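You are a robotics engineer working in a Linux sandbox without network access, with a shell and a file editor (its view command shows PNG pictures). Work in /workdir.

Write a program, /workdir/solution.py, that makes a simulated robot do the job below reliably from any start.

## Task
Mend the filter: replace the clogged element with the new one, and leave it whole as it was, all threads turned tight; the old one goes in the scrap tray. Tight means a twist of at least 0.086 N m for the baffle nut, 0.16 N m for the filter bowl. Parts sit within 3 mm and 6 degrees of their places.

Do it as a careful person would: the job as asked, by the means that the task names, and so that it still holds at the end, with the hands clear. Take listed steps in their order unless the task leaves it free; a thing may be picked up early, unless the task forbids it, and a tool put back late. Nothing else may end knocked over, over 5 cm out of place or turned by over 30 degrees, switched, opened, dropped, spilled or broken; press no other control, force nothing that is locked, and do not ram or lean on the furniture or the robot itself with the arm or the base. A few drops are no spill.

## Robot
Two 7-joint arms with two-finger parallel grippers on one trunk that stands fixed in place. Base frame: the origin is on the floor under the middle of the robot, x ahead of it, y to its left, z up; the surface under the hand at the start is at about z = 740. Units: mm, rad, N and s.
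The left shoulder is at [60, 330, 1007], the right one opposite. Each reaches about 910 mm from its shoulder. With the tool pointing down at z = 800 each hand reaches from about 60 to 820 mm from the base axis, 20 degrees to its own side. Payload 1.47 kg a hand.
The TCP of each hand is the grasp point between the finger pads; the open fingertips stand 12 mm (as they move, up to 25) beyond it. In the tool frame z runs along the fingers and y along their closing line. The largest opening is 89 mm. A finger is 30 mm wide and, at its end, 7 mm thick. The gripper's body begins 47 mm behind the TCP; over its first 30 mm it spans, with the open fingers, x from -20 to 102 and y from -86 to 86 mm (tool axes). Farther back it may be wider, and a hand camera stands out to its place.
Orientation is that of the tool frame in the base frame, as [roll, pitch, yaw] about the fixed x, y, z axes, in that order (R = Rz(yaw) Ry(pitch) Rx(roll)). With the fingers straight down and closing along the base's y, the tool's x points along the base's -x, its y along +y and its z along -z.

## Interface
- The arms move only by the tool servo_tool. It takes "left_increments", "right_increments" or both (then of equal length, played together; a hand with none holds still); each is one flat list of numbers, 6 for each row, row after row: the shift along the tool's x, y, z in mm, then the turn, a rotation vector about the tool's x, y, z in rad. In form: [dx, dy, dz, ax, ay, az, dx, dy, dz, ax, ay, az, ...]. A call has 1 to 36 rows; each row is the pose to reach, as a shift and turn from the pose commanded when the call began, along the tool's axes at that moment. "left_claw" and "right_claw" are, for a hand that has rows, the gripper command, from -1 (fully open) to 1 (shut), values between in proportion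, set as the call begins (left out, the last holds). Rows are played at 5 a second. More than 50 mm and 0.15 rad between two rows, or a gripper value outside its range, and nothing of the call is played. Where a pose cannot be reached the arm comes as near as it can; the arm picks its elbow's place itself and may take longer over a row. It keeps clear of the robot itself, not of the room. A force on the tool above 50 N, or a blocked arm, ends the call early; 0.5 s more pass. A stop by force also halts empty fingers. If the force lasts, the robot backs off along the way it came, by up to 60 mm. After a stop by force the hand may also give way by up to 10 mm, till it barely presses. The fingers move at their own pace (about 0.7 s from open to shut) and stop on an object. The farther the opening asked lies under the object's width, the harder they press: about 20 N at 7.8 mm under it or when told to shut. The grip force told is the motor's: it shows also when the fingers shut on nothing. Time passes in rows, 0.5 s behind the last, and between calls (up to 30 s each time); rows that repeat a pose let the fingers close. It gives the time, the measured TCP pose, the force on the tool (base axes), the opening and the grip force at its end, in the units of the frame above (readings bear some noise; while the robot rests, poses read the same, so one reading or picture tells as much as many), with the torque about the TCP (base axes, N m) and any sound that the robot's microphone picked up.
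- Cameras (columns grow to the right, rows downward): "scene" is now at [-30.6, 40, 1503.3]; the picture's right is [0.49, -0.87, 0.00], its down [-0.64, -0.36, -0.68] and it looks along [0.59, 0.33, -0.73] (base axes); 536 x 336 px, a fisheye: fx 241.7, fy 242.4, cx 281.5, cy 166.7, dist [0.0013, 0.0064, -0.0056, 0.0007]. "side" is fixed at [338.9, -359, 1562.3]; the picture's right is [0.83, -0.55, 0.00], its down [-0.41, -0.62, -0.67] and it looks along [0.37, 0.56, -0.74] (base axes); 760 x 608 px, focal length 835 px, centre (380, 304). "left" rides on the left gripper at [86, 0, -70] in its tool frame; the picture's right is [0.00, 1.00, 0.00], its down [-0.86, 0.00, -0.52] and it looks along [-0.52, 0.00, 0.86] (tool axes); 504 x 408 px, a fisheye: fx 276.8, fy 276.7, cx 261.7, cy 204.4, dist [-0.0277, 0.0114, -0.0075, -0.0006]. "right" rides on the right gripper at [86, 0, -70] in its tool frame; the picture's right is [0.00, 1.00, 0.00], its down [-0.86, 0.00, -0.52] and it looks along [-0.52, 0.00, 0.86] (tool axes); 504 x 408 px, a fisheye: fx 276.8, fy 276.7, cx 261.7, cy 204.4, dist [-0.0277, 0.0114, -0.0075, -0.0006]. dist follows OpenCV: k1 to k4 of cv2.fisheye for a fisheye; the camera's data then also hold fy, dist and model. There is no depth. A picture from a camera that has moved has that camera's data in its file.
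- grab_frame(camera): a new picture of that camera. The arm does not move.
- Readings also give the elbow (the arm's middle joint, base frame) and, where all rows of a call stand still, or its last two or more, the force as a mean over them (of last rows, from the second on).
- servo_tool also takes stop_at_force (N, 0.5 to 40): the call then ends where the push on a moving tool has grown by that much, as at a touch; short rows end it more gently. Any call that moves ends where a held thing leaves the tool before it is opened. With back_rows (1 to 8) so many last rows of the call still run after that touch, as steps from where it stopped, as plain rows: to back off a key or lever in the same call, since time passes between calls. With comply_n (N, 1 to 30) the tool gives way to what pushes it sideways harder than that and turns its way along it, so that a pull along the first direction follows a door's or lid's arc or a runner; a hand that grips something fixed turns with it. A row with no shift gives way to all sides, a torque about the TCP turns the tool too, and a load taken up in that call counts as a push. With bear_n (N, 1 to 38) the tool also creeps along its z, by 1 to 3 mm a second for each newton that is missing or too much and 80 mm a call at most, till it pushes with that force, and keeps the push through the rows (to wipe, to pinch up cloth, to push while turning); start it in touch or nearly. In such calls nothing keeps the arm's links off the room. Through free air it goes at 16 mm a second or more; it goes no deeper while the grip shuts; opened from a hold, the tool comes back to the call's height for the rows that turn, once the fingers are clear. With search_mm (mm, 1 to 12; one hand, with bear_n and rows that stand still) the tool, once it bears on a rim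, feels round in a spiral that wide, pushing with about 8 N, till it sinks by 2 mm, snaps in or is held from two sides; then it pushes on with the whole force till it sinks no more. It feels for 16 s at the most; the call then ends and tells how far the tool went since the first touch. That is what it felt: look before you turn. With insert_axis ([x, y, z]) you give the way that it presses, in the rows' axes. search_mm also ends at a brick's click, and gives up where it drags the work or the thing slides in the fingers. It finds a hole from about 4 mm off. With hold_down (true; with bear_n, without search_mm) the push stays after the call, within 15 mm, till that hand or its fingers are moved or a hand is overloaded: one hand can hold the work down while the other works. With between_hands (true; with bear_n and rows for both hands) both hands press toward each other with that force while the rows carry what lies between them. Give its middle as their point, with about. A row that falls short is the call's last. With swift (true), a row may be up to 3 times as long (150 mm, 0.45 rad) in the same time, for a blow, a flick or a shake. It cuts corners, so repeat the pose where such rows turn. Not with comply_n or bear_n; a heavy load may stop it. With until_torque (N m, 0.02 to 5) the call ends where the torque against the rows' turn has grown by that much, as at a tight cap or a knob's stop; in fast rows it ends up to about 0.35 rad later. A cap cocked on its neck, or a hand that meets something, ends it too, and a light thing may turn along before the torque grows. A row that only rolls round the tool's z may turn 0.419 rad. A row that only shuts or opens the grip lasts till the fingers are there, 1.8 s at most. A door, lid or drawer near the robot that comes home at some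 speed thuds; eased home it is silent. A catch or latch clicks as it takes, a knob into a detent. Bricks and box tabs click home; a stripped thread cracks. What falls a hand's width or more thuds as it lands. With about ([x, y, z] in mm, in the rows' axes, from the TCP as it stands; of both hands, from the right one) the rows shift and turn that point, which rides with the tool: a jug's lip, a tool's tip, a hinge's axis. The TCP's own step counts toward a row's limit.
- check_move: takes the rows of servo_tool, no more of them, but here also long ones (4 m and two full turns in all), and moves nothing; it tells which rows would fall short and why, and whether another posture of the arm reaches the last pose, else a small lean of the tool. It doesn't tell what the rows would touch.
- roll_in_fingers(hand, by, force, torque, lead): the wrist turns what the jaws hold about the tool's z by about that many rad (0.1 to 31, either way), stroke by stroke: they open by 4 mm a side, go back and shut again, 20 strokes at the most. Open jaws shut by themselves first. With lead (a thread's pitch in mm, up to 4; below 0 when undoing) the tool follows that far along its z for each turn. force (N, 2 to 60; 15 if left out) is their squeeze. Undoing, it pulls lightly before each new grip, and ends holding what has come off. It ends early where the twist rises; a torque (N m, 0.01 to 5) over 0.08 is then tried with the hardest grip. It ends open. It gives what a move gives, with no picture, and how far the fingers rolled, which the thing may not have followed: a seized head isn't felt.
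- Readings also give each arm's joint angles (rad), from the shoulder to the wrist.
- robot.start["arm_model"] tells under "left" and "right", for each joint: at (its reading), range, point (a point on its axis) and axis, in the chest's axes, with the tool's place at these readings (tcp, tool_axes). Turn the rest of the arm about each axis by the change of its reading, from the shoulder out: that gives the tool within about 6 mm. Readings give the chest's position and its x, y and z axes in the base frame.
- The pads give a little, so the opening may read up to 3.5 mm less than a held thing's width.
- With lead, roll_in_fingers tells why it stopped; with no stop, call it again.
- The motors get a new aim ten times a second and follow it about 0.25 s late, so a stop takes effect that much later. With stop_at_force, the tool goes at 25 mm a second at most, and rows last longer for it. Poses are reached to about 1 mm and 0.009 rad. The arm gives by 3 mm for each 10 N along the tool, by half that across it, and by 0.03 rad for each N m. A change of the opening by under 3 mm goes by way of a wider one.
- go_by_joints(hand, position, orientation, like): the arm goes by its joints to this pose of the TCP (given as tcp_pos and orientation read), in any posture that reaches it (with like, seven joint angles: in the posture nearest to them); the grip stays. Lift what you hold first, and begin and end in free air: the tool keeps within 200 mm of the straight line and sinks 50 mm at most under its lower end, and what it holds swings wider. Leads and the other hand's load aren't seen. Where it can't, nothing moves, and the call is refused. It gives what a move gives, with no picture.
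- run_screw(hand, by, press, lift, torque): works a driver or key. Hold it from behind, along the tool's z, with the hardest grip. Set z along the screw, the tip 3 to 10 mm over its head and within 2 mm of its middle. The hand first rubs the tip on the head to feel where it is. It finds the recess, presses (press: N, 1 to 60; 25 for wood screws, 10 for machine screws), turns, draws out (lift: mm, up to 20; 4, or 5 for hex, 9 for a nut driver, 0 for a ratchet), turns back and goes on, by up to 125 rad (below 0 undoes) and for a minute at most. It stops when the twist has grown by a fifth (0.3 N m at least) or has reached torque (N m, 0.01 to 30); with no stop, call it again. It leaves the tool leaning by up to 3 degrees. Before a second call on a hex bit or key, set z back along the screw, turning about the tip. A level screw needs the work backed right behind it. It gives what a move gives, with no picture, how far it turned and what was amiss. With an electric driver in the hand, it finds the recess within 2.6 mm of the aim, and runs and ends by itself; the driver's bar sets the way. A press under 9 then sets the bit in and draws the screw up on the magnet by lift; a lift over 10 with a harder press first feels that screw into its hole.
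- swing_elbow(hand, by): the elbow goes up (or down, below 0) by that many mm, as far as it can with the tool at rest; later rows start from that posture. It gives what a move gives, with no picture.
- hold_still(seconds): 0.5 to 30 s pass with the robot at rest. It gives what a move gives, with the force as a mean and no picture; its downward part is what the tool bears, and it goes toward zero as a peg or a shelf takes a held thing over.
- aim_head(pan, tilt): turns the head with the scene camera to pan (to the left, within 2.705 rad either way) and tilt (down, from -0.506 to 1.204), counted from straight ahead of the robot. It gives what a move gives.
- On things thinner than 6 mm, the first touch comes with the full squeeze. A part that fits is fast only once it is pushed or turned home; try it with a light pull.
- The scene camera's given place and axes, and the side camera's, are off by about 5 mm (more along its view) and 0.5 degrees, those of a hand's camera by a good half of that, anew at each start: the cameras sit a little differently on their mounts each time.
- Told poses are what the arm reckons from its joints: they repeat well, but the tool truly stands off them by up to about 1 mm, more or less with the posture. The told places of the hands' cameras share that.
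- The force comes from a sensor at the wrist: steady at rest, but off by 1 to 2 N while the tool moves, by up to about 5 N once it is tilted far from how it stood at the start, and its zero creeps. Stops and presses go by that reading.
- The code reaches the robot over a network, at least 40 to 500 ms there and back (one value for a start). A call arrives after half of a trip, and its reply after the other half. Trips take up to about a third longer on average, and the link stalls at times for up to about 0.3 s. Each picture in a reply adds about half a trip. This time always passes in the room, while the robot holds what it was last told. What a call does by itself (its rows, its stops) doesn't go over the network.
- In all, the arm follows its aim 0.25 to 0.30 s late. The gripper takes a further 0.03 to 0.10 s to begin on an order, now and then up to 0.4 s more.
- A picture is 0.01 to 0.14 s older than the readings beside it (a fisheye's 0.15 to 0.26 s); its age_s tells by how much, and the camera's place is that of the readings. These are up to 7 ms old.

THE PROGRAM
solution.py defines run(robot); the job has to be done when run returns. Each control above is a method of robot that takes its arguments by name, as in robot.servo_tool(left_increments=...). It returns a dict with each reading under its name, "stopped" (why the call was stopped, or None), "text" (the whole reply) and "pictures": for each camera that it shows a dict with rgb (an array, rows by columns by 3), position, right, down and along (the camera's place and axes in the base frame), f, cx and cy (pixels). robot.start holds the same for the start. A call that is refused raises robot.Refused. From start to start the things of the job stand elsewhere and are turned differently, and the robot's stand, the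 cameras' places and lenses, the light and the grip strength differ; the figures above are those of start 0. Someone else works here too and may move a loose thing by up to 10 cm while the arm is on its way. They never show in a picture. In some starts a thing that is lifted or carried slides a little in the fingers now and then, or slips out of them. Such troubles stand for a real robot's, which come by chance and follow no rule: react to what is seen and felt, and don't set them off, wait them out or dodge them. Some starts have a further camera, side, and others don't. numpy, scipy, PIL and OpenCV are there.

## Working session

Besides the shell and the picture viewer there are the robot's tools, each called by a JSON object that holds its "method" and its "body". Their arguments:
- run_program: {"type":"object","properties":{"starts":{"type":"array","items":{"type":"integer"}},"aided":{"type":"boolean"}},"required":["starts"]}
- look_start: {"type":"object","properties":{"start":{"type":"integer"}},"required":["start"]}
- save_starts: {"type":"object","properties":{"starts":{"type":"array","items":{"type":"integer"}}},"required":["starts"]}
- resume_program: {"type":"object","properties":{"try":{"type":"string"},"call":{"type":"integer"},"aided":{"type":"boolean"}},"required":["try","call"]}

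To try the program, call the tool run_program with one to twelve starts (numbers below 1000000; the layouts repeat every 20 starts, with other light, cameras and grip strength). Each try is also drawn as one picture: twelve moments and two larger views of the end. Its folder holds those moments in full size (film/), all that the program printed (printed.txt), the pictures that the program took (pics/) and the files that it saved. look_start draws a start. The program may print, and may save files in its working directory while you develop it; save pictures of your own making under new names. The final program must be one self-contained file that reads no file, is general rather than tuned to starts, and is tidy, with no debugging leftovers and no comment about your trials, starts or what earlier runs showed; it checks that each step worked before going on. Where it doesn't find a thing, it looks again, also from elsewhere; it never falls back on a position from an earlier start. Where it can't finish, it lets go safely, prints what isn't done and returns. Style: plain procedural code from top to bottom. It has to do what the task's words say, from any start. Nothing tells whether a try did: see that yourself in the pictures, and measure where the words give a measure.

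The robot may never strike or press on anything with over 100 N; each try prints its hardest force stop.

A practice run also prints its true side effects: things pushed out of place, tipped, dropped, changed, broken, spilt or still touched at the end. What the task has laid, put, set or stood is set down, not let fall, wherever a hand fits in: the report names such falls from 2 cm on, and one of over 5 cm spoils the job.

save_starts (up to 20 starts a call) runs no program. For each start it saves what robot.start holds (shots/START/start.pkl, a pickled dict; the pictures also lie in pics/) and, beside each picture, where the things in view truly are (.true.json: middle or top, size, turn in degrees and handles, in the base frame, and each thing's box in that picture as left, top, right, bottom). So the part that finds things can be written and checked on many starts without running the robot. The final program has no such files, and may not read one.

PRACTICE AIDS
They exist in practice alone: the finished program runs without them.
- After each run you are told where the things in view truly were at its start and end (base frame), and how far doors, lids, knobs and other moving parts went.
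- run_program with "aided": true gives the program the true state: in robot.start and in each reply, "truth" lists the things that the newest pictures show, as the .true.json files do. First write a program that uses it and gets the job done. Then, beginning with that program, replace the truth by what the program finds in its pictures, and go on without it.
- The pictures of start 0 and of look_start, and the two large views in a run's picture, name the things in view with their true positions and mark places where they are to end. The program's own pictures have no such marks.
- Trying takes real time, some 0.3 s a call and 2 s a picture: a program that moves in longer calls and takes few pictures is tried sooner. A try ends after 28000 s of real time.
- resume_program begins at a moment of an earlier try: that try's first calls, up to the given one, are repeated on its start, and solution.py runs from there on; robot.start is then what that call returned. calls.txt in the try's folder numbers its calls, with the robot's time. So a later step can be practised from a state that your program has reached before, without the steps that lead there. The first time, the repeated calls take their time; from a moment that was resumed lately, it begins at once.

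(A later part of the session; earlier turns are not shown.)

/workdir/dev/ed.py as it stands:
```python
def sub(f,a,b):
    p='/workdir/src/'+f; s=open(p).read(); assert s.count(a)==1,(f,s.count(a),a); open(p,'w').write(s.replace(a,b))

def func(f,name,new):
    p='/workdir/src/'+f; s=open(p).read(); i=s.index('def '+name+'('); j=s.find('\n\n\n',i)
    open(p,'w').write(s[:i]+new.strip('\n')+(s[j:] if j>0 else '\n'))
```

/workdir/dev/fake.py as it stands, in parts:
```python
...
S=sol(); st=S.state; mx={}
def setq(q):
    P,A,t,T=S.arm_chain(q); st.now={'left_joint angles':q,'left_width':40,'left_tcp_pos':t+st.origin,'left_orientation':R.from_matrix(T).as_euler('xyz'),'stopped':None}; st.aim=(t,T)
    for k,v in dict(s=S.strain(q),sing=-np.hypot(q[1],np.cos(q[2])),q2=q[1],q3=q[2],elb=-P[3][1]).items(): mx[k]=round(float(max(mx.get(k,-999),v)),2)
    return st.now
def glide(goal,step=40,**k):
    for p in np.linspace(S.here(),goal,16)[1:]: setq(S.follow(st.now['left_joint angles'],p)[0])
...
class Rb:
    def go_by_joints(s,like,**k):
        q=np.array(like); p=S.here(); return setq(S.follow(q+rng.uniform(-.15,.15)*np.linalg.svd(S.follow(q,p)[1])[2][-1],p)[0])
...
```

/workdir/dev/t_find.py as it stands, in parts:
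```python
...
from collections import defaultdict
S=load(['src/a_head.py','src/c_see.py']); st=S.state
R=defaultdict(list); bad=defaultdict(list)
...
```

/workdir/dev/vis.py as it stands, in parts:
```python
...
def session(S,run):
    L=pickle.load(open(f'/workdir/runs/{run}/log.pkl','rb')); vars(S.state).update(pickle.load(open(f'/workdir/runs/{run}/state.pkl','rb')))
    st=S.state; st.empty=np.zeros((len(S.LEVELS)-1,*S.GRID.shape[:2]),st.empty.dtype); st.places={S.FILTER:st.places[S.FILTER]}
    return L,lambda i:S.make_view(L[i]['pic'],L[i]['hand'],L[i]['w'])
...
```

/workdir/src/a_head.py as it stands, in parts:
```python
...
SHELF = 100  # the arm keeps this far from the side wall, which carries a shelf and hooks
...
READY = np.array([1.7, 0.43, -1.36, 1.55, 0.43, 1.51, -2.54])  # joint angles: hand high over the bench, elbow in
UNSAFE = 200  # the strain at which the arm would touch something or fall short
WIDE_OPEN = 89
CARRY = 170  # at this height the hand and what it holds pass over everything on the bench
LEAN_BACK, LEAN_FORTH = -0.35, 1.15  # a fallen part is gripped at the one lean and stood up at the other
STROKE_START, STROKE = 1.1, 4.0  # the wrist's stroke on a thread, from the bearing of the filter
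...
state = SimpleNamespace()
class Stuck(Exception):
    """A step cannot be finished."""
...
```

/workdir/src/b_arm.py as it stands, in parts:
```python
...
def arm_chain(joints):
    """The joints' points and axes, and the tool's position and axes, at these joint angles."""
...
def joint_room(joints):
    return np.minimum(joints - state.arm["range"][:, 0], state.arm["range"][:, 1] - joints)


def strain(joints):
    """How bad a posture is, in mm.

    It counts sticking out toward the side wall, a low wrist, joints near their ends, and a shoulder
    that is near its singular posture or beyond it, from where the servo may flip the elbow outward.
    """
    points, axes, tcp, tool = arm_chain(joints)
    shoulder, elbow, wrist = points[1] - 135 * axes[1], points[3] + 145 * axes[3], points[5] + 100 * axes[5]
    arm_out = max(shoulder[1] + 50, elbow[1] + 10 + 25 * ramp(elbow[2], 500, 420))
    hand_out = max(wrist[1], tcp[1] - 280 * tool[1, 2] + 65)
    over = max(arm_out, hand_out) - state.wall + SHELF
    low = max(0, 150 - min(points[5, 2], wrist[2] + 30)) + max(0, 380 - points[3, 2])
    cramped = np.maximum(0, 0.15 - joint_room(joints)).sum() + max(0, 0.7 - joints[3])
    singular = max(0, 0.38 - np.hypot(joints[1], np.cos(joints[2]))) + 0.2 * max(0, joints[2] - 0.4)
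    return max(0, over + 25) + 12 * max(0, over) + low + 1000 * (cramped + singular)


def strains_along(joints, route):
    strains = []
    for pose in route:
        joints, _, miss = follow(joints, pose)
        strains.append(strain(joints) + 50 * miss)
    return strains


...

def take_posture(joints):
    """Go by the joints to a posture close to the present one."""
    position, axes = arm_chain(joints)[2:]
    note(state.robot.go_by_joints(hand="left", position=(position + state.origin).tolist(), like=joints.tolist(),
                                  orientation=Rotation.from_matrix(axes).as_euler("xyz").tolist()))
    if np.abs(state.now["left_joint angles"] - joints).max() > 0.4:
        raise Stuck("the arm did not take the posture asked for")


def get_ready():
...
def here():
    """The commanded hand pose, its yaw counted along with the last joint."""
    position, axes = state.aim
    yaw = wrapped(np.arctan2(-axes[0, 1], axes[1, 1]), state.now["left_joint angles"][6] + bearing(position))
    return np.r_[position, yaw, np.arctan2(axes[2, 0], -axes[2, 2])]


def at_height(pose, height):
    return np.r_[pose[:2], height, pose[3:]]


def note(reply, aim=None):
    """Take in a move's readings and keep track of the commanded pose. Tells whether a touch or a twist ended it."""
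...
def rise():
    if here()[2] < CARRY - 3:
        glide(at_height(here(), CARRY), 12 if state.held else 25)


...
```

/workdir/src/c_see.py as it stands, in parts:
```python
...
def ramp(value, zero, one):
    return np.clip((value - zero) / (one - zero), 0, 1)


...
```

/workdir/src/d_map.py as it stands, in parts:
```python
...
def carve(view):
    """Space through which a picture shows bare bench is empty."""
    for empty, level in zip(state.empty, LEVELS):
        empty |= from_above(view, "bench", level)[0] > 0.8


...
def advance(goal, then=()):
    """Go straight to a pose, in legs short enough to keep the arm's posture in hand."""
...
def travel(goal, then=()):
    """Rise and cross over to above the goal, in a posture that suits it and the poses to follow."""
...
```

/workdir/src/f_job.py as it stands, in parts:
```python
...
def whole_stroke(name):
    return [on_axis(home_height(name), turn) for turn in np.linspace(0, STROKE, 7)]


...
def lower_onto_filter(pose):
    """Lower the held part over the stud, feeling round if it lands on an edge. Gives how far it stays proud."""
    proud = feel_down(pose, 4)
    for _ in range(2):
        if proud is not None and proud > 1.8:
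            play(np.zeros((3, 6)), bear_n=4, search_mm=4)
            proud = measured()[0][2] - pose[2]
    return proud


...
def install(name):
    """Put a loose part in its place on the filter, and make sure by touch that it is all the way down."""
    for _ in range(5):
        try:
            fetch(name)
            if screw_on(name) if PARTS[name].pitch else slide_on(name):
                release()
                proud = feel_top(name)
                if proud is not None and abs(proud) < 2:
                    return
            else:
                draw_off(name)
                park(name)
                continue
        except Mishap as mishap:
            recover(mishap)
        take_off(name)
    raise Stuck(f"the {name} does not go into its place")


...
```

{"method": "run_program", "body": {"starts": [73,93,95,76,90,66,67,74], "aided": true}}

```text
start 73: the program ran to its end; ended at 313 s after 182 calls; force stops 0; side effects: none; picture: runs/025_start73/film.png
truly, at the start (base frame, mm): new element middle [484.0, 364.0, 757.0], turned -124.0 degrees; baffle nut middle [448.0, 40.0, 827.0], turned -90.0 degrees; filter bowl middle [448.0, 40.0, 828.0], turned -90.0 degrees; clogged element middle [448.0, 40.0, 801.0], turned -90.0 degrees; scrap tray top [510.0, 253.0, 744.0], turned -69.0 degrees; spares tray middle [378.0, 200.0, 746.0], turned -90.0 degrees; scrap tray middle [510.0, 253.0, 755.0], turned -69.0 degrees; core plate middle [408.0, -163.0, 749.0], turned -90.0 degrees; ejector plate middle [293.0, -173.0, 772.0], turned -90.0 degrees; cavity plate middle [523.0, -163.0, 751.0], turned -90.0 degrees
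truly, at the end (base frame, mm): new element middle [484.0, 364.0, 757.0], turned -124.0 degrees; baffle nut middle [332.0, -20.0, 749.0], turned -144.0 degrees; filter bowl middle [559.0, 40.0, 784.0], turned -46.0 degrees; clogged element middle [509.0, 253.0, 761.0], turned -40.0 degrees; scrap tray top [510.0, 253.0, 744.0], turned -69.0 degrees; scrap tray middle [510.0, 253.0, 755.0], turned -69.0 degrees; spares tray middle [378.0, 200.0, 746.0], turned -90.0 degrees; leaflet middle [747.0, 165.0, 873.0], turned -76.0 degrees; ejector plate middle [293.0, -173.0, 772.0], turned -90.0 degrees; core plate middle [408.0, -163.0, 749.0], turned -90.0 degrees; spacer block middle [293.0, -573.0, 757.0], turned -90.0 degrees; cavity plate middle [523.0, -163.0, 751.0], turned -90.0 degrees; spacer block middle [293.0, -643.0, 757.0], turned -90.0 degrees
['Stopped: the arm did not take the posture asked for. Not done: install the new element, install the baffle nut, install the filter bowl'] calls 182 pics 15 {'out': 458, 'F': 5, 'dq': 0.43} -0.59 0.1 0.1 0.53

start 93: the program ran to its end; ended at 609 s after 332 calls; force stops 0; side effects: none; picture: runs/025_start93/film.png
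truly, at the start (base frame, mm): new element middle [484.0, 364.0, 757.0], turned -124.0 degrees; baffle nut middle [448.0, 40.0, 827.0], turned -90.0 degrees; filter bowl middle [448.0, 40.0, 828.0], turned -90.0 degrees; clogged element middle [448.0, 40.0, 801.0], turned -90.0 degrees; scrap tray top [510.0, 253.0, 744.0], turned -69.0 degrees; core plate middle [408.0, -163.0, 749.0], turned -90.0 degrees; ejector plate middle [293.0, -173.0, 772.0], turned -90.0 degrees; spares tray middle [378.0, 200.0, 746.0], turned -90.0 degrees; cavity plate middle [523.0, -163.0, 751.0], turned -90.0 degrees; scrap tray middle [510.0, 253.0, 755.0], turned -69.0 degrees
truly, at the end (base frame, mm): new element middle [448.0, 40.0, 801.0], turned -177.0 degrees; baffle nut middle [448.0, 40.0, 827.0], turned 20.0 degrees; filter bowl middle [448.0, 40.0, 828.0], turned 137.0 degrees; clogged element middle [510.0, 251.0, 761.0], turned -40.0 degrees; scrap tray top [510.0, 253.0, 744.0], turned -69.0 degrees; spares tray middle [378.0, 200.0, 746.0], turned -90.0 degrees; core plate middle [408.0, -163.0, 749.0], turned -90.0 degrees; cavity plate middle [523.0, -163.0, 751.0], turned -90.0 degrees; scrap tray middle [510.0, 253.0, 755.0], turned -69.0 degrees; leaflet middle [746.0, 165.0, 873.0], turned -76.0 degrees; ejector plate middle [293.0, -173.0, 772.0], turned -90.0 degrees; spacer block middle [293.0, -573.0, 757.0], turned -90.0 degrees; spacer block middle [293.0, -643.0, 757.0], turned -90.0 degrees
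['The filter is mended.'] calls 332 pics 21 {'out': 468, 'F': 6, 'dq': 0.32} 0.11 -0.0 -0.3 0.23 0.23 M0.18 -0.3 M0.25 -0.0

start 95: the program ran to its end; ended at 710 s after 340 calls; force stops 0; side effects: none; picture: runs/025_start95/film.png
truly, at the start (base frame, mm): new element middle [356.0, 351.0, 757.0], turned 63.0 degrees; baffle nut middle [448.0, 90.0, 827.0], turned -90.0 degrees; filter bowl middle [448.0, 90.0, 828.0], turned -90.0 degrees; clogged element middle [448.0, 90.0, 801.0], turned -90.0 degrees; scrap tray top [501.0, 281.0, 744.0], turned -94.0 degrees; cavity plate middle [523.0, -113.0, 751.0], turned -90.0 degrees; core plate middle [408.0, -113.0, 749.0], turned -90.0 degrees; scrap tray middle [501.0, 281.0, 755.0], turned -94.0 degrees; ejector plate middle [293.0, -123.0, 772.0], turned -90.0 degrees; spares tray middle [378.0, 250.0, 746.0], turned -90.0 degrees; leaflet middle [757.0, 247.0, 873.0], turned -79.0 degrees
truly, at the end (base frame, mm): new element middle [449.0, 90.0, 801.0], turned -73.0 degrees; baffle nut middle [448.0, 90.0, 827.0], turned 33.0 degrees; filter bowl middle [448.0, 90.0, 828.0], turned 148.0 degrees; clogged element middle [500.0, 281.0, 761.0], turned -42.0 degrees; scrap tray top [501.0, 281.0, 744.0], turned -94.0 degrees; spares tray middle [378.0, 250.0, 746.0], turned -90.0 degrees; scrap tray middle [501.0, 281.0, 755.0], turned -94.0 degrees; core plate middle [408.0, -113.0, 749.0], turned -90.0 degrees; cavity plate middle [523.0, -113.0, 751.0], turned -90.0 degrees; ejector plate middle [293.0, -123.0, 772.0], turned -90.0 degrees; spacer block middle [293.0, -523.0, 757.0], turned -90.0 degrees; leaflet middle [757.0, 247.0, 873.0], turned -79.0 degrees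; spacer block middle [293.0, -593.0, 757.0], turned -90.0 degrees; pin holder middle [508.0, -583.0, 754.0], turned -90.0 degrees
['The filter is mended.'] calls 340 pics 25 {'out': 369, 'F': 7, 'dq': 0.1} -0.49 0.4 0.1 0.83 lean-0.30 1.33 M0.23 0.6 M0.25 1.1

start 76: the program ran to its end; ended at 649 s after 318 calls; force stops 0; side effects: none; picture: runs/025_start76/film.png
truly, at the start (base frame, mm): new element middle [388.0, 67.0, 757.0], turned -114.0 degrees; baffle nut middle [448.0, 90.0, 827.0], turned -90.0 degrees; filter bowl middle [448.0, 90.0, 828.0], turned -90.0 degrees; clogged element middle [448.0, 90.0, 801.0], turned -90.0 degrees; scrap tray top [521.0, 223.0, 744.0], turned -97.0 degrees; spares tray middle [378.0, 250.0, 746.0], turned -90.0 degrees; core plate middle [408.0, -113.0, 749.0], turned -90.0 degrees; ejector plate middle [293.0, -123.0, 772.0], turned -90.0 degrees; cavity plate middle [523.0, -113.0, 751.0], turned -90.0 degrees; scrap tray middle [521.0, 223.0, 755.0], turned -97.0 degrees
truly, at the end (base frame, mm): new element middle [447.0, 90.0, 801.0], turned -84.0 degrees; baffle nut middle [448.0, 90.0, 827.0], turned 19.0 degrees; filter bowl middle [448.0, 90.0, 828.0], turned 97.0 degrees; clogged element middle [521.0, 221.0, 761.0], turned -49.0 degrees; scrap tray top [521.0, 223.0, 744.0], turned -97.0 degrees; scrap tray middle [521.0, 223.0, 755.0], turned -97.0 degrees; spares tray middle [378.0, 250.0, 746.0], turned -90.0 degrees; core plate middle [408.0, -113.0, 749.0], turned -90.0 degrees; cavity plate middle [523.0, -113.0, 751.0], turned -90.0 degrees; ejector plate middle [293.0, -123.0, 772.0], turned -90.0 degrees; leaflet middle [732.0, 247.0, 873.0], turned -94.0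 degrees; spacer block middle [293.0, -523.0, 757.0], turned -90.0 degrees; spacer block middle [293.0, -593.0, 757.0], turned -90.0 degrees; pin holder middle [508.0, -583.0, 754.0], turned -90.0 degrees
['The filter is mended.'] calls 318 pics 21 {'out': 388, 'F': 8, 'dq': 0.1} -0.29 0.1 -0.3 0.33 0.23 M0.22 -0.2 M0.26 0.0

start 90: the program ran to its end; ended at 628 s after 311 calls; force stops 0; side effects: none; picture: runs/025_start90/film.png
truly, at the start (base frame, mm): new element middle [437.0, 163.0, 757.0], turned 56.0 degrees; baffle nut middle [498.0, 90.0, 827.0], turned -90.0 degrees; filter bowl middle [498.0, 90.0, 828.0], turned -90.0 degrees; clogged element middle [498.0, 90.0, 801.0], turned -90.0 degrees; scrap tray top [613.0, 197.0, 744.0], turned -110.0 degrees; ejector plate middle [343.0, -123.0, 772.0], turned -90.0 degrees; core plate middle [458.0, -113.0, 749.0], turned -90.0 degrees; cavity plate middle [573.0, -113.0, 751.0], turned -90.0 degrees; spares tray middle [428.0, 250.0, 746.0], turned -90.0 degrees
truly, at the end (base frame, mm): new element middle [499.0, 90.0, 801.0], turned 5.0 degrees; baffle nut middle [498.0, 90.0, 827.0], turned 27.0 degrees; filter bowl middle [498.0, 90.0, 828.0], turned 148.0 degrees; clogged element middle [613.0, 195.0, 761.0], turned -52.0 degrees; scrap tray top [613.0, 197.0, 744.0], turned -110.0 degrees; scrap tray middle [613.0, 197.0, 755.0], turned -110.0 degrees; spares tray middle [428.0, 250.0, 746.0], turned -90.0 degrees; core plate middle [458.0, -113.0, 749.0], turned -90.0 degrees; cavity plate middle [573.0, -113.0, 751.0], turned -90.0 degrees; ejector plate middle [343.0, -123.0, 772.0], turned -90.0 degrees; spacer block middle [343.0, -523.0, 757.0],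 turned -90.0 degrees; spacer block middle [343.0, -593.0, 757.0], turned -90.0 degrees; leaflet middle [808.0, 316.0, 873.0], turned -92.0 degrees
['The filter is mended.'] calls 311 pics 21 {'out': 333, 'F': 7, 'dq': 0.11} 0.41 0.0 -0.1 0.43 0.63 M0.19 -0.1 M0.26 -0.1

start 66: the program ran to its end; ended at 569 s after 304 calls; force stops 0; side effects: none; picture: runs/025_start66/film.png
truly, at the start (base frame, mm): new element middle [398.0, 52.0, 757.0], turned -177.0 degrees; baffle nut middle [498.0, 40.0, 827.0], turned -90.0 degrees; filter bowl middle [498.0, 40.0, 828.0], turned -90.0 degrees; clogged element middle [498.0, 40.0, 801.0], turned -90.0 degrees; scrap tray top [585.0, 210.0, 744.0], turned -103.0 degrees; ejector plate middle [343.0, -173.0, 772.0], turned -90.0 degrees; core plate middle [458.0, -163.0, 749.0], turned -90.0 degrees; spares tray middle [428.0, 200.0, 746.0], turned -90.0 degrees; cavity plate middle [573.0, -163.0, 751.0], turned -90.0 degrees; scrap tray middle [585.0, 210.0, 755.0], turned -103.0 degrees
truly, at the end (base frame, mm): new element middle [499.0, 40.0, 801.0], turned 166.0 degrees; baffle nut middle [498.0, 40.0, 827.0], turned 27.0 degrees; filter bowl middle [498.0, 40.0, 828.0], turned 150.0 degrees; clogged element middle [585.0, 208.0, 761.0], turned -46.0 degrees; scrap tray top [585.0, 210.0, 744.0], turned -103.0 degrees; spares tray middle [428.0, 200.0, 746.0], turned -90.0 degrees; scrap tray middle [585.0, 210.0, 755.0], turned -103.0 degrees; core plate middle [458.0, -163.0, 749.0], turned -90.0 degrees; cavity plate middle [573.0, -163.0, 751.0], turned -90.0 degrees; ejector plate middle [343.0, -173.0, 772.0], turned -90.0 degrees; spacer block middle [343.0, -573.0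, 757.0], turned -90.0 degrees; leaflet middle [828.0, 285.0, 873.0], turned -74.0 degrees; spacer block middle [343.0, -643.0, 757.0], turned -90.0 degrees
['The filter is mended.'] calls 304 pics 21 {'out': 409, 'F': 5, 'dq': 0.11} -0.89 0.2 -0.1 0.43 0.53 M0.16 -0.3 M0.26 0.1

start 67: the program ran to its end; ended at 567 s after 303 calls; force stops 0; side effects: none; picture: runs/025_start67/film.png
truly, at the start (base frame, mm): new element middle [376.0, 22.0, 757.0], turned 68.0 degrees; baffle nut middle [498.0, -10.0, 827.0], turned -90.0 degrees; filter bowl middle [498.0, -10.0, 828.0], turned -90.0 degrees; clogged element middle [498.0, -10.0, 801.0], turned -90.0 degrees; scrap tray top [594.0, 158.0, 744.0], turned -120.0 degrees; spares tray middle [428.0, 150.0, 746.0], turned -90.0 degrees; scrap tray middle [594.0, 158.0, 755.0], turned -120.0 degrees; ejector plate middle [343.0, -223.0, 772.0], turned -90.0 degrees; core plate middle [458.0, -213.0, 749.0], turned -90.0 degrees; cavity plate middle [573.0, -213.0, 751.0], turned -90.0 degrees
truly, at the end (base frame, mm): new element middle [498.0, -10.0, 801.0], turned 16.0 degrees; baffle nut middle [498.0, -10.0, 827.0], turned 20.0 degrees; filter bowl middle [498.0, -10.0, 828.0], turned 144.0 degrees; clogged element middle [594.0, 158.0, 761.0], turned -35.0 degrees; scrap tray top [594.0, 158.0, 744.0], turned -120.0 degrees; spares tray middle [428.0, 150.0, 746.0], turned -90.0 degrees; scrap tray middle [594.0, 158.0, 755.0], turned -120.0 degrees; core plate middle [458.0, -213.0, 749.0], turned -90.0 degrees; cavity plate middle [573.0, -213.0, 751.0], turned -90.0 degrees; ejector plate middle [343.0, -223.0, 772.0], turned -90.0 degrees; leaflet middle [812.0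, 220.0, 873.0], turned -88.0 degrees; spacer block middle [343.0, -623.0, 757.0], turned -90.0 degrees
['The filter is mended.'] calls 303 pics 21 {'out': 442, 'F': 7, 'dq': 0.13} -0.09 0.1 -0.1 0.23 0.33 M0.17 -0.5 M0.27 0.0

start 74: the program ran to its end; ended at 616 s after 332 calls; force stops 0; side effects: none; picture: runs/025_start74/film.png
truly, at the start (base frame, mm): new element middle [734.0, 99.0, 757.0], turned 127.0 degrees; baffle nut middle [598.0, -10.0, 827.0], turned -90.0 degrees; filter bowl middle [598.0, -10.0, 828.0], turned -90.0 degrees; clogged element middle [598.0, -10.0, 801.0], turned -90.0 degrees; scrap tray top [467.0, -46.0, 744.0], turned -172.0 degrees; ejector plate middle [443.0, -223.0, 772.0], turned -90.0 degrees; scrap tray middle [467.0, -46.0, 755.0], turned -172.0 degrees; core plate middle [558.0, -213.0, 749.0], turned -90.0 degrees; spares tray middle [528.0, 150.0, 746.0], turned -90.0 degrees
truly, at the end (base frame, mm): new element middle [598.0, -10.0, 801.0], turned 125.0 degrees; baffle nut middle [598.0, -10.0, 827.0], turned 33.0 degrees; filter bowl middle [598.0, -10.0, 828.0], turned 144.0 degrees; clogged element middle [467.0, -46.0, 761.0], turned -31.0 degrees; scrap tray top [467.0, -46.0, 744.0], turned -172.0 degrees; scrap tray middle [467.0, -46.0, 755.0], turned -172.0 degrees; spares tray middle [528.0, 150.0, 746.0], turned -90.0 degrees; core plate middle [558.0, -213.0, 749.0], turned -90.0 degrees; cavity plate middle [673.0, -213.0, 751.0], turned -90.0 degrees; ejector plate middle [443.0, -223.0, 772.0], turned -90.0 degrees; leaflet middle [944.0, 205.0, 873.0], turned -82.0 degrees; spacer block middle [443.0, -623.0, 757.0], turned -90.0 degrees
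['The filter is mended.'] calls 332 pics 25 {'out': 451, 'F': 6, 'dq': 0.1} -0.19 -0.1 -0.3 0.13 lean-0.15 0.23 M0.21 -0.2 M0.26 0.1
```

```bash
cd /workdir; tail -16 runs/025_start73/log.txt | cut -c1-190; echo; grep -n -A14 'plan_grip new' runs/025_start93/log.txt | tail -15 | cut -c1-190; echo; grep -A3 -B12 '< feel_top 1.33' runs/025_start95/log.txt | cut -c1-170
```

```text
   < still_there True 
 < take_off True 
> install new element
 > fetch new element
  > pick_up new element
   > plan_grip new element [0]
   < plan_grip [483.21, 365.42, 39.0, 1.58, 0.0] 
   > travel [483.21, 365.42, 39.0, 1.58, 0.0]
    #177 go_by {'like': '[7]'} t 306.3 [509.8, 253.3, 169.89] y1.33 F [-0.2, 0.3, -0.3] M 0.0 w 38.9 q [ 1.   0.  -1.7] [252, 480, 362]  
    #178 go_by {'like': '[7]'} t 307.5 [509.8, 253.1, 169.89] y1.33 F [-0.1, 0.3, 0.0] M 0.0 w 38.9 q [ 1.   0.  -1.7] [252, 480, 362]  
    #179 go_by {'like': '[7]'} t 309.2 [510.1, 253.1, 169.99] y1.33 F [-0.4, 0.2, 0.0] M -0.01 w 38.9 q [ 0.6  0.  -1.6] [216, 484, 363]  
    #180 go_by {'like': '[7]'} t 310.7 [510.1, 253.2, 169.99] y1.33 F [-0.4, 0.1, -0.2] M -0.01 w 38.9 q [ 0.6  0.  -1.6] [216, 484, 363]  
Stopped: the arm did not take the posture asked for. Not done: install the new element, install the baffle nut, install the filter bowl
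> withdraw
 #181 servo {'left_incr': '[18]'} t 311.9 [509.1, 253.2, 250.69] y1.33 F [-0.2, 0.5, 0.0] M 0.0 w 38.9 q [ 0.6 -0.1 -1.6] [216, 499, 366]  
 #182 servo {'left_incr': '[6]', 'left_claw': -1.0} t 313.1 [509.3, 253.1, 250.69] y1.33 F [-0.3, 0.3, -0.1] M 0.0 w 88.7 q [ 0.6 -0.1 -1.6] [216, 499, 365]  

326:   > plan_grip new element [0]
327-   < plan_grip [484.85, 363.92, 39.0, 1.38, 0.0] 
328-   > travel [484.85, 363.92, 39.0, 1.38, 0.0]
329-    #186 go_by {'like': '[7]'} t 331.5 [510.4, 251.7, 170.59] y1.33 F [0.2, -0.2, 0.3] M -0.01 w 38.7 q [ 1.   0.  -1.7] [260, 480, 361]  
330-    #187 go_by {'like': '[7]'} t 332.8 [510.1, 251.4, 170.09] y1.33 F [0.2, -0.3, 0.2] M -0.01 w 38.7 q [ 0.7  0.  -1.7] [228, 483, 362]  
331-    #188 go_by {'like': '[7]'} t 334.2 [510.1, 251.7, 170.09] y1.33 F [0.0, -0.2, 0.2] M -0.02 w 38.7 q [ 0.3  0.  -1.6] [202, 486, 363]  
332-    #189 go_by {'like': '[7]'} t 335.5 [510.1, 251.2, 170.09] y1.33 F [0.1, -0.3, 0.1] M -0.02 w 38.7 q [ 0.3  0.  -1.6] [202, 486, 363]  
333-    #190 servo {'left_incr': '[24]'} t 336.9 [484.4, 364.9, 169.59] y1.38 F [0.3, -0.1, 0.2] M -0.02 w 38.7 q [ 0.2 -0.1 -1.8] [198, 508, 459]  
334-   #191 servo {'left_incr': '[6]', 'left_claw': 0.1} t 338.3 [485.2, 363.7, 169.99] y1.38 F [0.0, -0.2, 0.1] M -0.02 w 40.0 q [ 0.2 -0.1 -1.8] [198, 508, 458]  
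335-   > still_there new element
336-    #192 PIC 15 [('new', [484, 364, 757], 0), ('baf', [336, -21, 749], 0), ('fil', [564, 39, 784], 0), ('clo', [510, 251, 761], 0), ('scr', [510, 253, 755], 0)]
337-   < still_there True 
338-   #193 servo {'left_incr': '[30]'} t 340.5 [484.6, 363.8, 83.99] y1.38 F [0.1, -0.3, 0.4] M -0.02 w 40.0 q [ 0.2  0.1 -1.9] [197, 497, 453]  
339-   > still_there new element
340-    #194 PIC 16 [('new', [484, 364, 757], 0), ('baf', [336, -21, 749], 0), ('fil', [564, 39, 784], 0), ('clo', [510, 251, 761], 0), ('scr', [510, 253, 755], 0)]

 < slide_on True 
 #224 servo {'left_incr': '[6]', 'left_claw': 0.15} t 452.8 [448.3, 89.9, 80.89] y0.55 F [0.5, -0.1, 0.0] M -0.02 w 38.4 q [ 1.3  0.2 -2.2] [290, 380, 210]  
 > feel_top new element
  > travel [447.71, 89.5, 132.97, 0.54, 0.0]
   #225 servo {'left_incr': '[24]'} t 454.4 [448.2, 89.9, 170.49] y0.55 F [0.3, 0.0, -0.1] M -0.03 w 38.4 q [ 1.3  0.  -2.1] [295, 441, 213]  
   #226 servo {'left_incr': '[6]'} t 455.5 [447.5, 88.8, 169.99] y0.55 F [0.3, -0.1, -0.1] M -0.02 w 38.4 q [ 1.3  0.  -2.1] [295, 440, 212]  
  #227 servo {'left_incr': '[6]', 'left_claw': 0.69} t 456.7 [448.3, 88.8, 170.09] y0.54 F [0.2, -0.3, 0.2] M -0.01 w 14.4 q [ 1.3  0.  -2.1] [294, 439, 212]  
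  > feel_down [447.71, 89.5, 102.97, 0.54, 0.0] 5
   #228 servo {'left_incr': '[84]', 'stop_at_f': 3} t 460.4 [447.9, 89.5, 114.19] y0.54 F [0.3, 0.1, 0.3] M -0.01 w 14.4 q [ 1.3  0.2 -2.2] [289, 407, 211]  
   #229 servo {'left_incr': '[90]', 'stop_at_f': 2.5} t 463.6 [448.0, 89.8, 104.29] y0.54 F [0.3, -0.2, 0.3] M -0.01 w 14.4 q [ 1.3  0.2 -2.2] [287, 400, 210]  row 12 (le
  < feel_down 1.33 
  #230 servo {'left_incr': '[6]'} t 464.7 [447.1, 89.1, 116.19] y0.54 F [0.3, -0.2, -0.1] M -0.02 w 14.4 q [ 1.3  0.1 -2.1] [289, 411, 213]  
 < feel_top 1.33 
> install baffle nut
 > fetch baffle nut
  > pick_up baffle nut
```

```bash
cd /workdir
python3 - <<'E'
import sys; sys.path.insert(0,'dev')
from ed import *
func('b_arm.py','strain','''
def strain(joints):
    """How bad a posture is, in mm: sticking out toward the side wall, a low wrist, joints near their ends."""
    points, axes, tcp, tool = arm_chain(joints)
    shoulder, elbow, wrist = points[1] - 135 * axes[1], points[3] + 145 * axes[3], points[5] + 100 * axes[5]
    arm_out = max(shoulder[1] + 50, elbow[1] + 10 + 25 * ramp(elbow[2], 500, 420))
    hand_out = max(wrist[1], tcp[1] - 280 * tool[1, 2] + 65)
    over = max(arm_out, hand_out) - state.wall + SHELF
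    low = max(0, 150 - min(points[5, 2], wrist[2] + 30)) + max(0, 380 - points[3, 2])
    cramped = np.maximum(0, 0.15 - joint_room(joints)).sum() + max(0, 0.7 - joints[3])
    return max(0, over + 25) + 12 * max(0, over) + low + 1000 * cramped


def flip_risk(joints):
    """Strain for a shoulder near its singular posture, from where the servo may flip the elbow outward."""
    return 1000 * max(0, 0.38 - np.hypot(joints[1], np.cos(joints[2]))) + 100 * max(0, 0.35 - joints[1])
''')
sub('b_arm.py','strains.append(strain(joints) + 50 * miss)','strains.append(strain(joints) + flip_risk(joints) + 50 * miss)')
func('b_arm.py','take_posture','''
def take_posture(joints):
    """Go by the joints to a posture close to the present one."""
    points, _, position, axes = arm_chain(joints)
    note(state.robot.go_by_joints(hand="left", position=(position + state.origin).tolist(), like=joints.tolist(),
                                  orientation=Rotation.from_matrix(axes).as_euler("xyz").tolist()))
    if np.linalg.norm(state.now["left_elbow"] - state.origin - points[3]) > 100:
        raise Stuck("the arm did not take the posture asked for")
''')
sub('f_job.py','proud > 1.8','proud > SEATED')
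sub('f_job.py','abs(proud) < 2:','abs(proud) < SEATED:')
sub('a_head.py','''WIDE_OPEN = 89
''','''WIDE_OPEN = 89
SEATED = 2.5  # a part that stands less proud than this is all the way down
''')
E
sh dev/build.sh dev
for g in "022_start41 022_start55 022_start54 022_start48 022_start51" "022_start53 024_start72 022_start36 024_start69 024_start70"; do (OMP_NUM_THREADS=1 timeout 570 python3 dev/fake.py 20 $g &) ; done | cat
```

```text
1259 solution.pyTraceback (most recent call last):
  File "/workdir/dev/fake.py", line 28, in <module>
    pose=S.plan_grip(name,[]); stage='go'; S.travel(pose); glide(pose); lean+=pose[4]!=0; stage='back'
                                           ~~~~~~~~^^^^^^
  File "sol", line 657, in travel
  File "sol", line 233, in tuck_elbow
  File "sol", line 200, in take_posture
KeyError: 'left_elbow'
Traceback (most recent call last):
  File "/workdir/dev/fake.py", line 29, in <module>
    S.travel(S.on_axis(170,S.STROKE),then=S.whole_stroke(S.BOWL)[::-1])
    ~~~~~~~~^^^^^^^^^^^^^^^^^^^^^^^^^^^^^^^^^^^^^^^^^^^^^^^^^^^^^^^^^^^
  File "sol", line 660, in travel
  File "sol", line 646, in advance
  File "sol", line 642, in advance
  File "sol", line 233, in tuck_elbow
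  File "sol", line 200, in take_posture
KeyError: 'left_elbow'
```

```bash
cd /workdir; sed -i "s/'left_width':40,/'left_width':40,'left_elbow':P[3]+st.origin,/; s/dict(s=S.strain(q),/dict(s=S.strain(q)+S.flip_risk(q),mq2=-q[1],/" dev/fake.py
cat > dev/fake2.py <<'E'
import sys,re; A=sys.argv[1:]; sys.argv=['',0]; exec(open('dev/fake.py').read())
for run in A:
    L,V=session(S,run); st.robot=Rb(); st.held=None; wall=st.wall
    for i in range(8): S.carve(V(i))
    lines=[l.strip() for l in open(f'runs/{run}/log.txt') if l.strip().startswith('>')]; mx.clear(); res=[]
    for rep in range(3):
        setq(S.READY.copy()); st.wall=535
        try:
            for prev,l in zip(['']+lines,lines):
                if l.startswith('> remove'): st.wall=wall
                if l.startswith('> travel'):
                    g=np.array(eval(l[9:])); name=S.BOWL if 'bowl' in prev else S.NUT if 'nut' in prev else None
                    then=S.whole_stroke(name) if name and 'feel_top' in prev else S.whole_stroke(name)[::-1] if 'screw_on' in prev else ()
                    S.travel(g,then); glide(g)
                    if 'screw_on' in prev: [glide(p) for p in then]
                if l.startswith('> lift_off') and 'clog' not in l: [glide(p) for p in S.whole_stroke(S.BOWL if 'bowl' in l else S.NUT)]
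            S.rise(); S.advance(S.at_height(S.here(),250))
        except S.Stuck as e: res.append(l)
    print(run,st.places[S.FILTER][0][:2].round(),list(mx.values()),res,flush=True)
E
for g in "022_start41 024_start42 024_start63 022_start44 017_start25 025_start66 025_start67 022_start48 024_start69 025_start90" "022_start51 024_start72 025_start93 022_start54 024_start75 025_start76 024_start77 022_start58 022_start59 022_start53"; do (OMP_NUM_THREADS=1 timeout 570 python3 dev/fake2.py $g &) ; done | cat
```

```text
022_start41 [548.  -9.] [9.74, -0.25, -0.48, 1.2, -0.17, -61.54] []
022_start51 [648.  91.] [24.82, -0.31, -0.36, 1.22, -0.3, -85.24] []
024_start42 [548. -10.] [7.39, -0.28, -0.39, 1.19, -0.37, -61.62] []
024_start72 [648.  90.] [16.31, -0.35, -0.37, 1.23, -0.54, -83.79] []
024_start63 [548. -10.] [67.06, 0.07, -0.44, 1.16, -0.18, -61.08] []
025_start93 [449.  40.] [24.49, -0.28, -0.36, 1.26, -0.97, -52.99] []
022_start44 [548. -10.] [8.0, -0.3, -0.48, 1.18, -0.51, -62.4] []
017_start25 [548.  -8.] [9.23, -0.3, -0.48, 1.19, -0.56, -61.06] []
022_start54 [598.  -9.] [39.93, -0.33, -0.48, 1.29, 0.05, -54.21] []
025_start66 [498.  41.] [18.41, -0.35, -0.42, 1.24, -0.91, -47.57] []
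025_start67 [498. -10.] [50.57, 0.05, -0.47, 1.2, -0.49, -53.91] []
024_start75 [448.  90.] [122.8, -0.26, -0.27, 1.31, -0.81, -48.0] []
022_start48 [498.  39.] [8.81, -0.26, -0.41, 1.2, -0.39, -54.63] []
025_start76 [448.  90.] [70.22, -0.31, -0.31, 1.32, -0.91, -46.15] []
024_start69 [499. -10.] [175.79, -0.17, -0.37, 1.52, -0.65, -36.31] []
024_start77 [647.  90.] [12.65, -0.29, -0.4, 1.21, -0.29, -84.9] []
025_start90 [498.  89.] [26.35, -0.3, -0.35, 1.24, -0.92, -52.32] []
022_start58 [548. -10.] [64.76, -0.1, -0.34, 1.2, -0.66, -59.94] []
022_start59 [548.  41.] [5.47, -0.35, -0.4, 1.21, -0.77, -60.5] []
022_start53 [448.  39.] [31.68, -0.28, -0.38, 1.26, -0.97, -51.41] []
```

```bash
cd /workdir; for g in "022_start41 022_start55 022_start54 022_start48" "022_start53 022_start36 024_start69 024_start70"; do (OMP_NUM_THREADS=1 timeout 570 python3 dev/fake.py 20 $g &) ; done | cat
```

```text
022_start53 [448.  39.] leans 19 {'s': 144.62, 'mq2': -0.15, 'sing': -0.36, 'q2': 1.33, 'q3': -0.75, 'elb': -56.22} 0 []
022_start41 [548.  -9.] leans 23 {'s': 93.06, 'mq2': 0.06, 'sing': -0.41, 'q2': 1.42, 'q3': 0.74, 'elb': -43.71} 0 []
022_start36 [448.  91.] leans 9 {'mq2': -0.03, 'sing': -0.19, 'q2': 1.24, 'q3': -0.77, 'elb': -59.79, 's': 102.94} 10 [('new', [357.1, 147.8, 40.9, 5.0, 0.2], 168), ('new', [416.0, 164.0, 39.0, 4.5, 0.0], 151), ('baf', [600.0, 392.0, 30.5, 6.0, 0.0], 213), ('baf', [608.0, 296.0, 30.5, 5.8, 0.0], 203)]
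024_start69 [499. -10.] leans 9 {'s': 62.83, 'mq2': 0.08, 'sing': -0.38, 'q2': 1.15, 'q3': 1.48, 'elb': -59.49} 0 []
022_start55 [448.  91.] leans 34 {'mq2': -0.02, 'sing': -0.2, 'q2': 1.28, 'q3': -0.58, 'elb': -44.66, 's': 134.57} 4 [('new', [330.3, 305.3, 41.9, 5.2, 0.6], 199), ('new', [302.6, 377.5, 41.9, 5.7, 0.6], 204), ('new', [275.1, 306.4, 41.9, 5.8, 0.6], 205), ('new', [307.7, 335.8, 41.9, 5.9, 0.6], 203)]
024_start70 [498.  91.] leans 14 {'s': 67.46, 'mq2': -0.09, 'sing': -0.32, 'q2': 1.2, 'q3': 1.61, 'elb': -54.45} 0 []
022_start54 [598.  -9.] leans 31 {'s': 71.7, 'mq2': -0.43, 'sing': -0.48, 'q2': 1.35, 'q3': 0.55, 'elb': -48.09} 0 []
022_start48 [498.  39.] leans 17 {'s': 32.65, 'mq2': -0.24, 'sing': -0.44, 'q2': 1.22, 'q3': 0.3, 'elb': -58.23} 0 []
```

{"method": "run_program", "body": {"starts": [73,93,75,96,89,83], "aided": true}}

```text
start 73: the program ran to its end; ended at 566 s after 312 calls; force stops 0; side effects: none; picture: runs/026_start73/film.png
truly, at the start (base frame, mm): new element middle [484.0, 364.0, 757.0], turned -124.0 degrees; baffle nut middle [448.0, 40.0, 827.0], turned -90.0 degrees; filter bowl middle [448.0, 40.0, 828.0], turned -90.0 degrees; clogged element middle [448.0, 40.0, 801.0], turned -90.0 degrees; scrap tray top [510.0, 253.0, 744.0], turned -69.0 degrees; spares tray middle [378.0, 200.0, 746.0], turned -90.0 degrees; scrap tray middle [510.0, 253.0, 755.0], turned -69.0 degrees; core plate middle [408.0, -163.0, 749.0], turned -90.0 degrees; ejector plate middle [293.0, -173.0, 772.0], turned -90.0 degrees; cavity plate middle [523.0, -163.0, 751.0], turned -90.0 degrees
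truly, at the end (base frame, mm): new element middle [448.0, 40.0, 801.0], turned -177.0 degrees; baffle nut middle [448.0, 40.0, 827.0], turned 24.0 degrees; filter bowl middle [448.0, 40.0, 828.0], turned 136.0 degrees; clogged element middle [509.0, 252.0, 761.0], turned -40.0 degrees; scrap tray top [510.0, 253.0, 744.0], turned -69.0 degrees; spares tray middle [378.0, 200.0, 746.0], turned -90.0 degrees; core plate middle [408.0, -163.0, 749.0], turned -90.0 degrees; cavity plate middle [523.0, -163.0, 751.0], turned -90.0 degrees; scrap tray middle [510.0, 253.0, 755.0], turned -69.0 degrees; leaflet middle [747.0, 165.0, 873.0], turned -76.0 degrees; ejector plate middle [293.0, -173.0, 772.0], turned -90.0 degrees; spacer block middle [293.0, -573.0, 757.0], turned -90.0 degrees; spacer block middle [293.0, -643.0, 757.0], turned -90.0 degrees
['The filter is mended.'] calls 312 pics 21 {'out': 391, 'F': 6, 'dq': 0.09} -0.49 0.2 -0.2 0.53 0.43 M0.18 -0.3 M0.28 0.3

start 93: the program ran to its end; ended at 598 s after 321 calls; force stops 0; side effects: none; picture: runs/026_start93/film.png
truly, at the start (base frame, mm): new element middle [484.0, 364.0, 757.0], turned -124.0 degrees; baffle nut middle [448.0, 40.0, 827.0], turned -90.0 degrees; filter bowl middle [448.0, 40.0, 828.0], turned -90.0 degrees; clogged element middle [448.0, 40.0, 801.0], turned -90.0 degrees; scrap tray top [510.0, 253.0, 744.0], turned -69.0 degrees; core plate middle [408.0, -163.0, 749.0], turned -90.0 degrees; ejector plate middle [293.0, -173.0, 772.0], turned -90.0 degrees; spares tray middle [378.0, 200.0, 746.0], turned -90.0 degrees; cavity plate middle [523.0, -163.0, 751.0], turned -90.0 degrees; scrap tray middle [510.0, 253.0, 755.0], turned -69.0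 degrees
truly, at the end (base frame, mm): new element middle [449.0, 40.0, 801.0], turned -176.0 degrees; baffle nut middle [448.0, 40.0, 827.0], turned 17.0 degrees; filter bowl middle [448.0, 40.0, 828.0], turned 135.0 degrees; clogged element middle [509.0, 252.0, 761.0], turned -40.0 degrees; scrap tray top [510.0, 253.0, 744.0], turned -69.0 degrees; spares tray middle [378.0, 200.0, 746.0], turned -90.0 degrees; core plate middle [408.0, -163.0, 749.0], turned -90.0 degrees; cavity plate middle [523.0, -163.0, 751.0], turned -90.0 degrees; scrap tray middle [510.0, 253.0, 755.0], turned -69.0 degrees; leaflet middle [746.0, 165.0, 873.0], turned -76.0 degrees; ejector plate middle [293.0, -173.0, 772.0], turned -90.0 degrees; spacer block middle [293.0, -573.0, 757.0], turned -90.0 degrees; spacer block middle [293.0, -643.0, 757.0], turned -90.0 degrees
['The filter is mended.'] calls 321 pics 21 {'out': 392, 'F': 8, 'dq': 0.15} 0.01 -0.1 -0.1 0.43 0.63 M0.19 -0.1 M0.27 0.3

start 75: the program ran to its end; ended at 632 s after 346 calls; force stops 0; side effects: none; picture: runs/026_start75/film.png
truly, at the start (base frame, mm): new element middle [356.0, 351.0, 757.0], turned 63.0 degrees; baffle nut middle [448.0, 90.0, 827.0], turned -90.0 degrees; filter bowl middle [448.0, 90.0, 828.0], turned -90.0 degrees; clogged element middle [448.0, 90.0, 801.0], turned -90.0 degrees; scrap tray top [501.0, 281.0, 744.0], turned -94.0 degrees; cavity plate middle [523.0, -113.0, 751.0], turned -90.0 degrees; core plate middle [408.0, -113.0, 749.0], turned -90.0 degrees; ejector plate middle [293.0, -123.0, 772.0], turned -90.0 degrees; spares tray middle [378.0, 250.0, 746.0], turned -90.0 degrees; scrap tray middle [501.0, 281.0, 755.0], turned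 -94.0 degrees
truly, at the end (base frame, mm): new element middle [447.0, 90.0, 801.0], turned -66.0 degrees; baffle nut middle [448.0, 90.0, 827.0], turned 24.0 degrees; filter bowl middle [448.0, 90.0, 828.0], turned 145.0 degrees; clogged element middle [500.0, 279.0, 761.0], turned -55.0 degrees; scrap tray top [501.0, 281.0, 744.0], turned -94.0 degrees; spares tray middle [378.0, 250.0, 746.0], turned -90.0 degrees; scrap tray middle [501.0, 281.0, 755.0], turned -94.0 degrees; core plate middle [408.0, -113.0, 749.0], turned -90.0 degrees; cavity plate middle [523.0, -113.0, 751.0], turned -90.0 degrees; ejector plate middle [293.0, -123.0, 772.0], turned -90.0 degrees; spacer block middle [293.0, -523.0, 757.0], turned -90.0 degrees; leaflet middle [757.0, 247.0, 873.0], turned -79.0 degrees; spacer block middle [293.0, -593.0, 757.0], turned -90.0 degrees; pin holder middle [508.0, -583.0, 754.0], turned -90.0 degrees
['The filter is mended.'] calls 346 pics 25 {'out': 350, 'F': 6, 'dq': 0.16} 0.01 0.1 -0.2 0.33 lean-0.30 0.43 M0.20 -0.3 M0.29 0.0

start 96: the program ran to its end; ended at 608 s after 314 calls; force stops 0; side effects: none; picture: runs/026_start96/film.png
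truly, at the start (base frame, mm): new element middle [388.0, 67.0, 757.0], turned -114.0 degrees; baffle nut middle [448.0, 90.0, 827.0], turned -90.0 degrees; filter bowl middle [448.0, 90.0, 828.0], turned -90.0 degrees; clogged element middle [448.0, 90.0, 801.0], turned -90.0 degrees; scrap tray top [521.0, 223.0, 744.0], turned -97.0 degrees; core plate middle [408.0, -113.0, 749.0], turned -90.0 degrees; ejector plate middle [293.0, -123.0, 772.0], turned -90.0 degrees; spares tray middle [378.0, 250.0, 746.0], turned -90.0 degrees; cavity plate middle [523.0, -113.0, 751.0], turned -90.0 degrees
truly, at the end (base frame, mm): new element middle [448.0, 90.0, 801.0], turned -95.0 degrees; baffle nut middle [448.0, 90.0, 827.0], turned 41.0 degrees; filter bowl middle [448.0, 90.0, 828.0], turned -160.0 degrees; clogged element middle [520.0, 223.0, 761.0], turned -37.0 degrees; scrap tray top [521.0, 223.0, 744.0], turned -97.0 degrees; scrap tray middle [521.0, 223.0, 755.0], turned -97.0 degrees; spares tray middle [378.0, 250.0, 746.0], turned -90.0 degrees; core plate middle [408.0, -113.0, 749.0], turned -90.0 degrees; cavity plate middle [523.0, -113.0, 751.0], turned -90.0 degrees; ejector plate middle [293.0, -123.0, 772.0], turned -90.0 degrees; leaflet middle [732.0, 247.0, 873.0], turned -94.0 degrees; spacer block middle [293.0, -523.0, 757.0], turned -90.0 degrees; spacer block middle [293.0, -593.0, 757.0], turned -90.0 degrees; pin holder middle [508.0, -583.0, 754.0], turned -90.0 degrees
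['The filter is mended.'] calls 314 pics 21 {'out': 340, 'F': 6, 'dq': 0.09} -0.89 -0.1 0.1 0.73 0.63 M0.18 0.2 M0.29 -0.0

start 89: the program ran to its end; ended at 606 s after 309 calls; force stops 0; side effects: none; picture: runs/026_start89/film.png
truly, at the start (base frame, mm): new element middle [389.0, -23.0, 757.0], turned 113.0 degrees; baffle nut middle [498.0, -10.0, 827.0], turned -90.0 degrees; filter bowl middle [498.0, -10.0, 828.0], turned -90.0 degrees; clogged element middle [498.0, -10.0, 801.0], turned -90.0 degrees; scrap tray top [608.0, 129.0, 744.0], turned -106.0 degrees; core plate middle [458.0, -213.0, 749.0], turned -90.0 degrees; ejector plate middle [343.0, -223.0, 772.0], turned -90.0 degrees; cavity plate middle [573.0, -213.0, 751.0], turned -90.0 degrees; spares tray middle [428.0, 150.0, 746.0], turned -90.0 degrees; scrap tray middle [608.0, 129.0, 755.0], turned -106.0 degrees
truly, at the end (base frame, mm): new element middle [498.0, -10.0, 801.0], turned 65.0 degrees; baffle nut middle [498.0, -10.0, 827.0], turned 16.0 degrees; filter bowl middle [498.0, -10.0, 828.0], turned 119.0 degrees; clogged element middle [608.0, 128.0, 761.0], turned -38.0 degrees; scrap tray top [608.0, 129.0, 744.0], turned -106.0 degrees; scrap tray middle [608.0, 129.0, 755.0], turned -106.0 degrees; spares tray middle [428.0, 150.0, 746.0], turned -90.0 degrees; core plate middle [458.0, -213.0, 749.0], turned -90.0 degrees; cavity plate middle [573.0, -213.0, 751.0], turned -90.0 degrees; ejector plate middle [343.0, -223.0, 772.0], turned -90.0 degrees; leaflet middle [823.0, 85.0, 873.0], turned -98.0 degrees; spacer block middle [343.0, -623.0, 757.0], turned -90.0 degrees
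['The filter is mended.'] calls 309 pics 21 {'out': 395, 'F': 8, 'dq': 0.17} -0.09 0.0 -0.3 0.43 0.23 M0.16 -0.3 M0.27 0.0

start 83: the program ran to its end; ended at 591 s after 300 calls; force stops 0; side effects: none; picture: runs/026_start83/film.png
truly, at the start (base frame, mm): new element middle [446.0, -36.0, 757.0], turned -135.0 degrees; baffle nut middle [548.0, -10.0, 827.0], turned -90.0 degrees; filter bowl middle [548.0, -10.0, 828.0], turned -90.0 degrees; clogged element middle [548.0, -10.0, 801.0], turned -90.0 degrees; scrap tray top [609.0, 180.0, 744.0], turned -82.0 degrees; ejector plate middle [393.0, -223.0, 772.0], turned -90.0 degrees; spares tray middle [478.0, 150.0, 746.0], turned -90.0 degrees; core plate middle [508.0, -213.0, 749.0], turned -90.0 degrees; scrap tray middle [609.0, 180.0, 755.0], turned -82.0 degrees
truly, at the end (base frame, mm): new element middle [548.0, -10.0, 801.0], turned -172.0 degrees; baffle nut middle [548.0, -10.0, 827.0], turned 43.0 degrees; filter bowl middle [548.0, -10.0, 828.0], turned 160.0 degrees; clogged element middle [610.0, 179.0, 761.0], turned -25.0 degrees; scrap tray top [609.0, 180.0, 744.0], turned -82.0 degrees; spares tray middle [478.0, 150.0, 746.0], turned -90.0 degrees; scrap tray middle [609.0, 180.0, 755.0], turned -82.0 degrees; leaflet middle [805.0, 94.0, 873.0], turned -90.0 degrees; core plate middle [508.0, -213.0, 749.0], turned -90.0 degrees; cavity plate middle [623.0, -213.0, 751.0], turned -90.0 degrees; ejector plate middle [393.0, -223.0, 772.0], turned -90.0 degrees; spacer block middle [393.0, -623.0, 757.0], turned -90.0 degrees
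['The filter is mended.'] calls 300 pics 21 {'out': 376, 'F': 6, 'dq': 0.1} -0.59 0.2 -0.2 0.43 0.43 M0.17 0.1 M0.27 0.2
```

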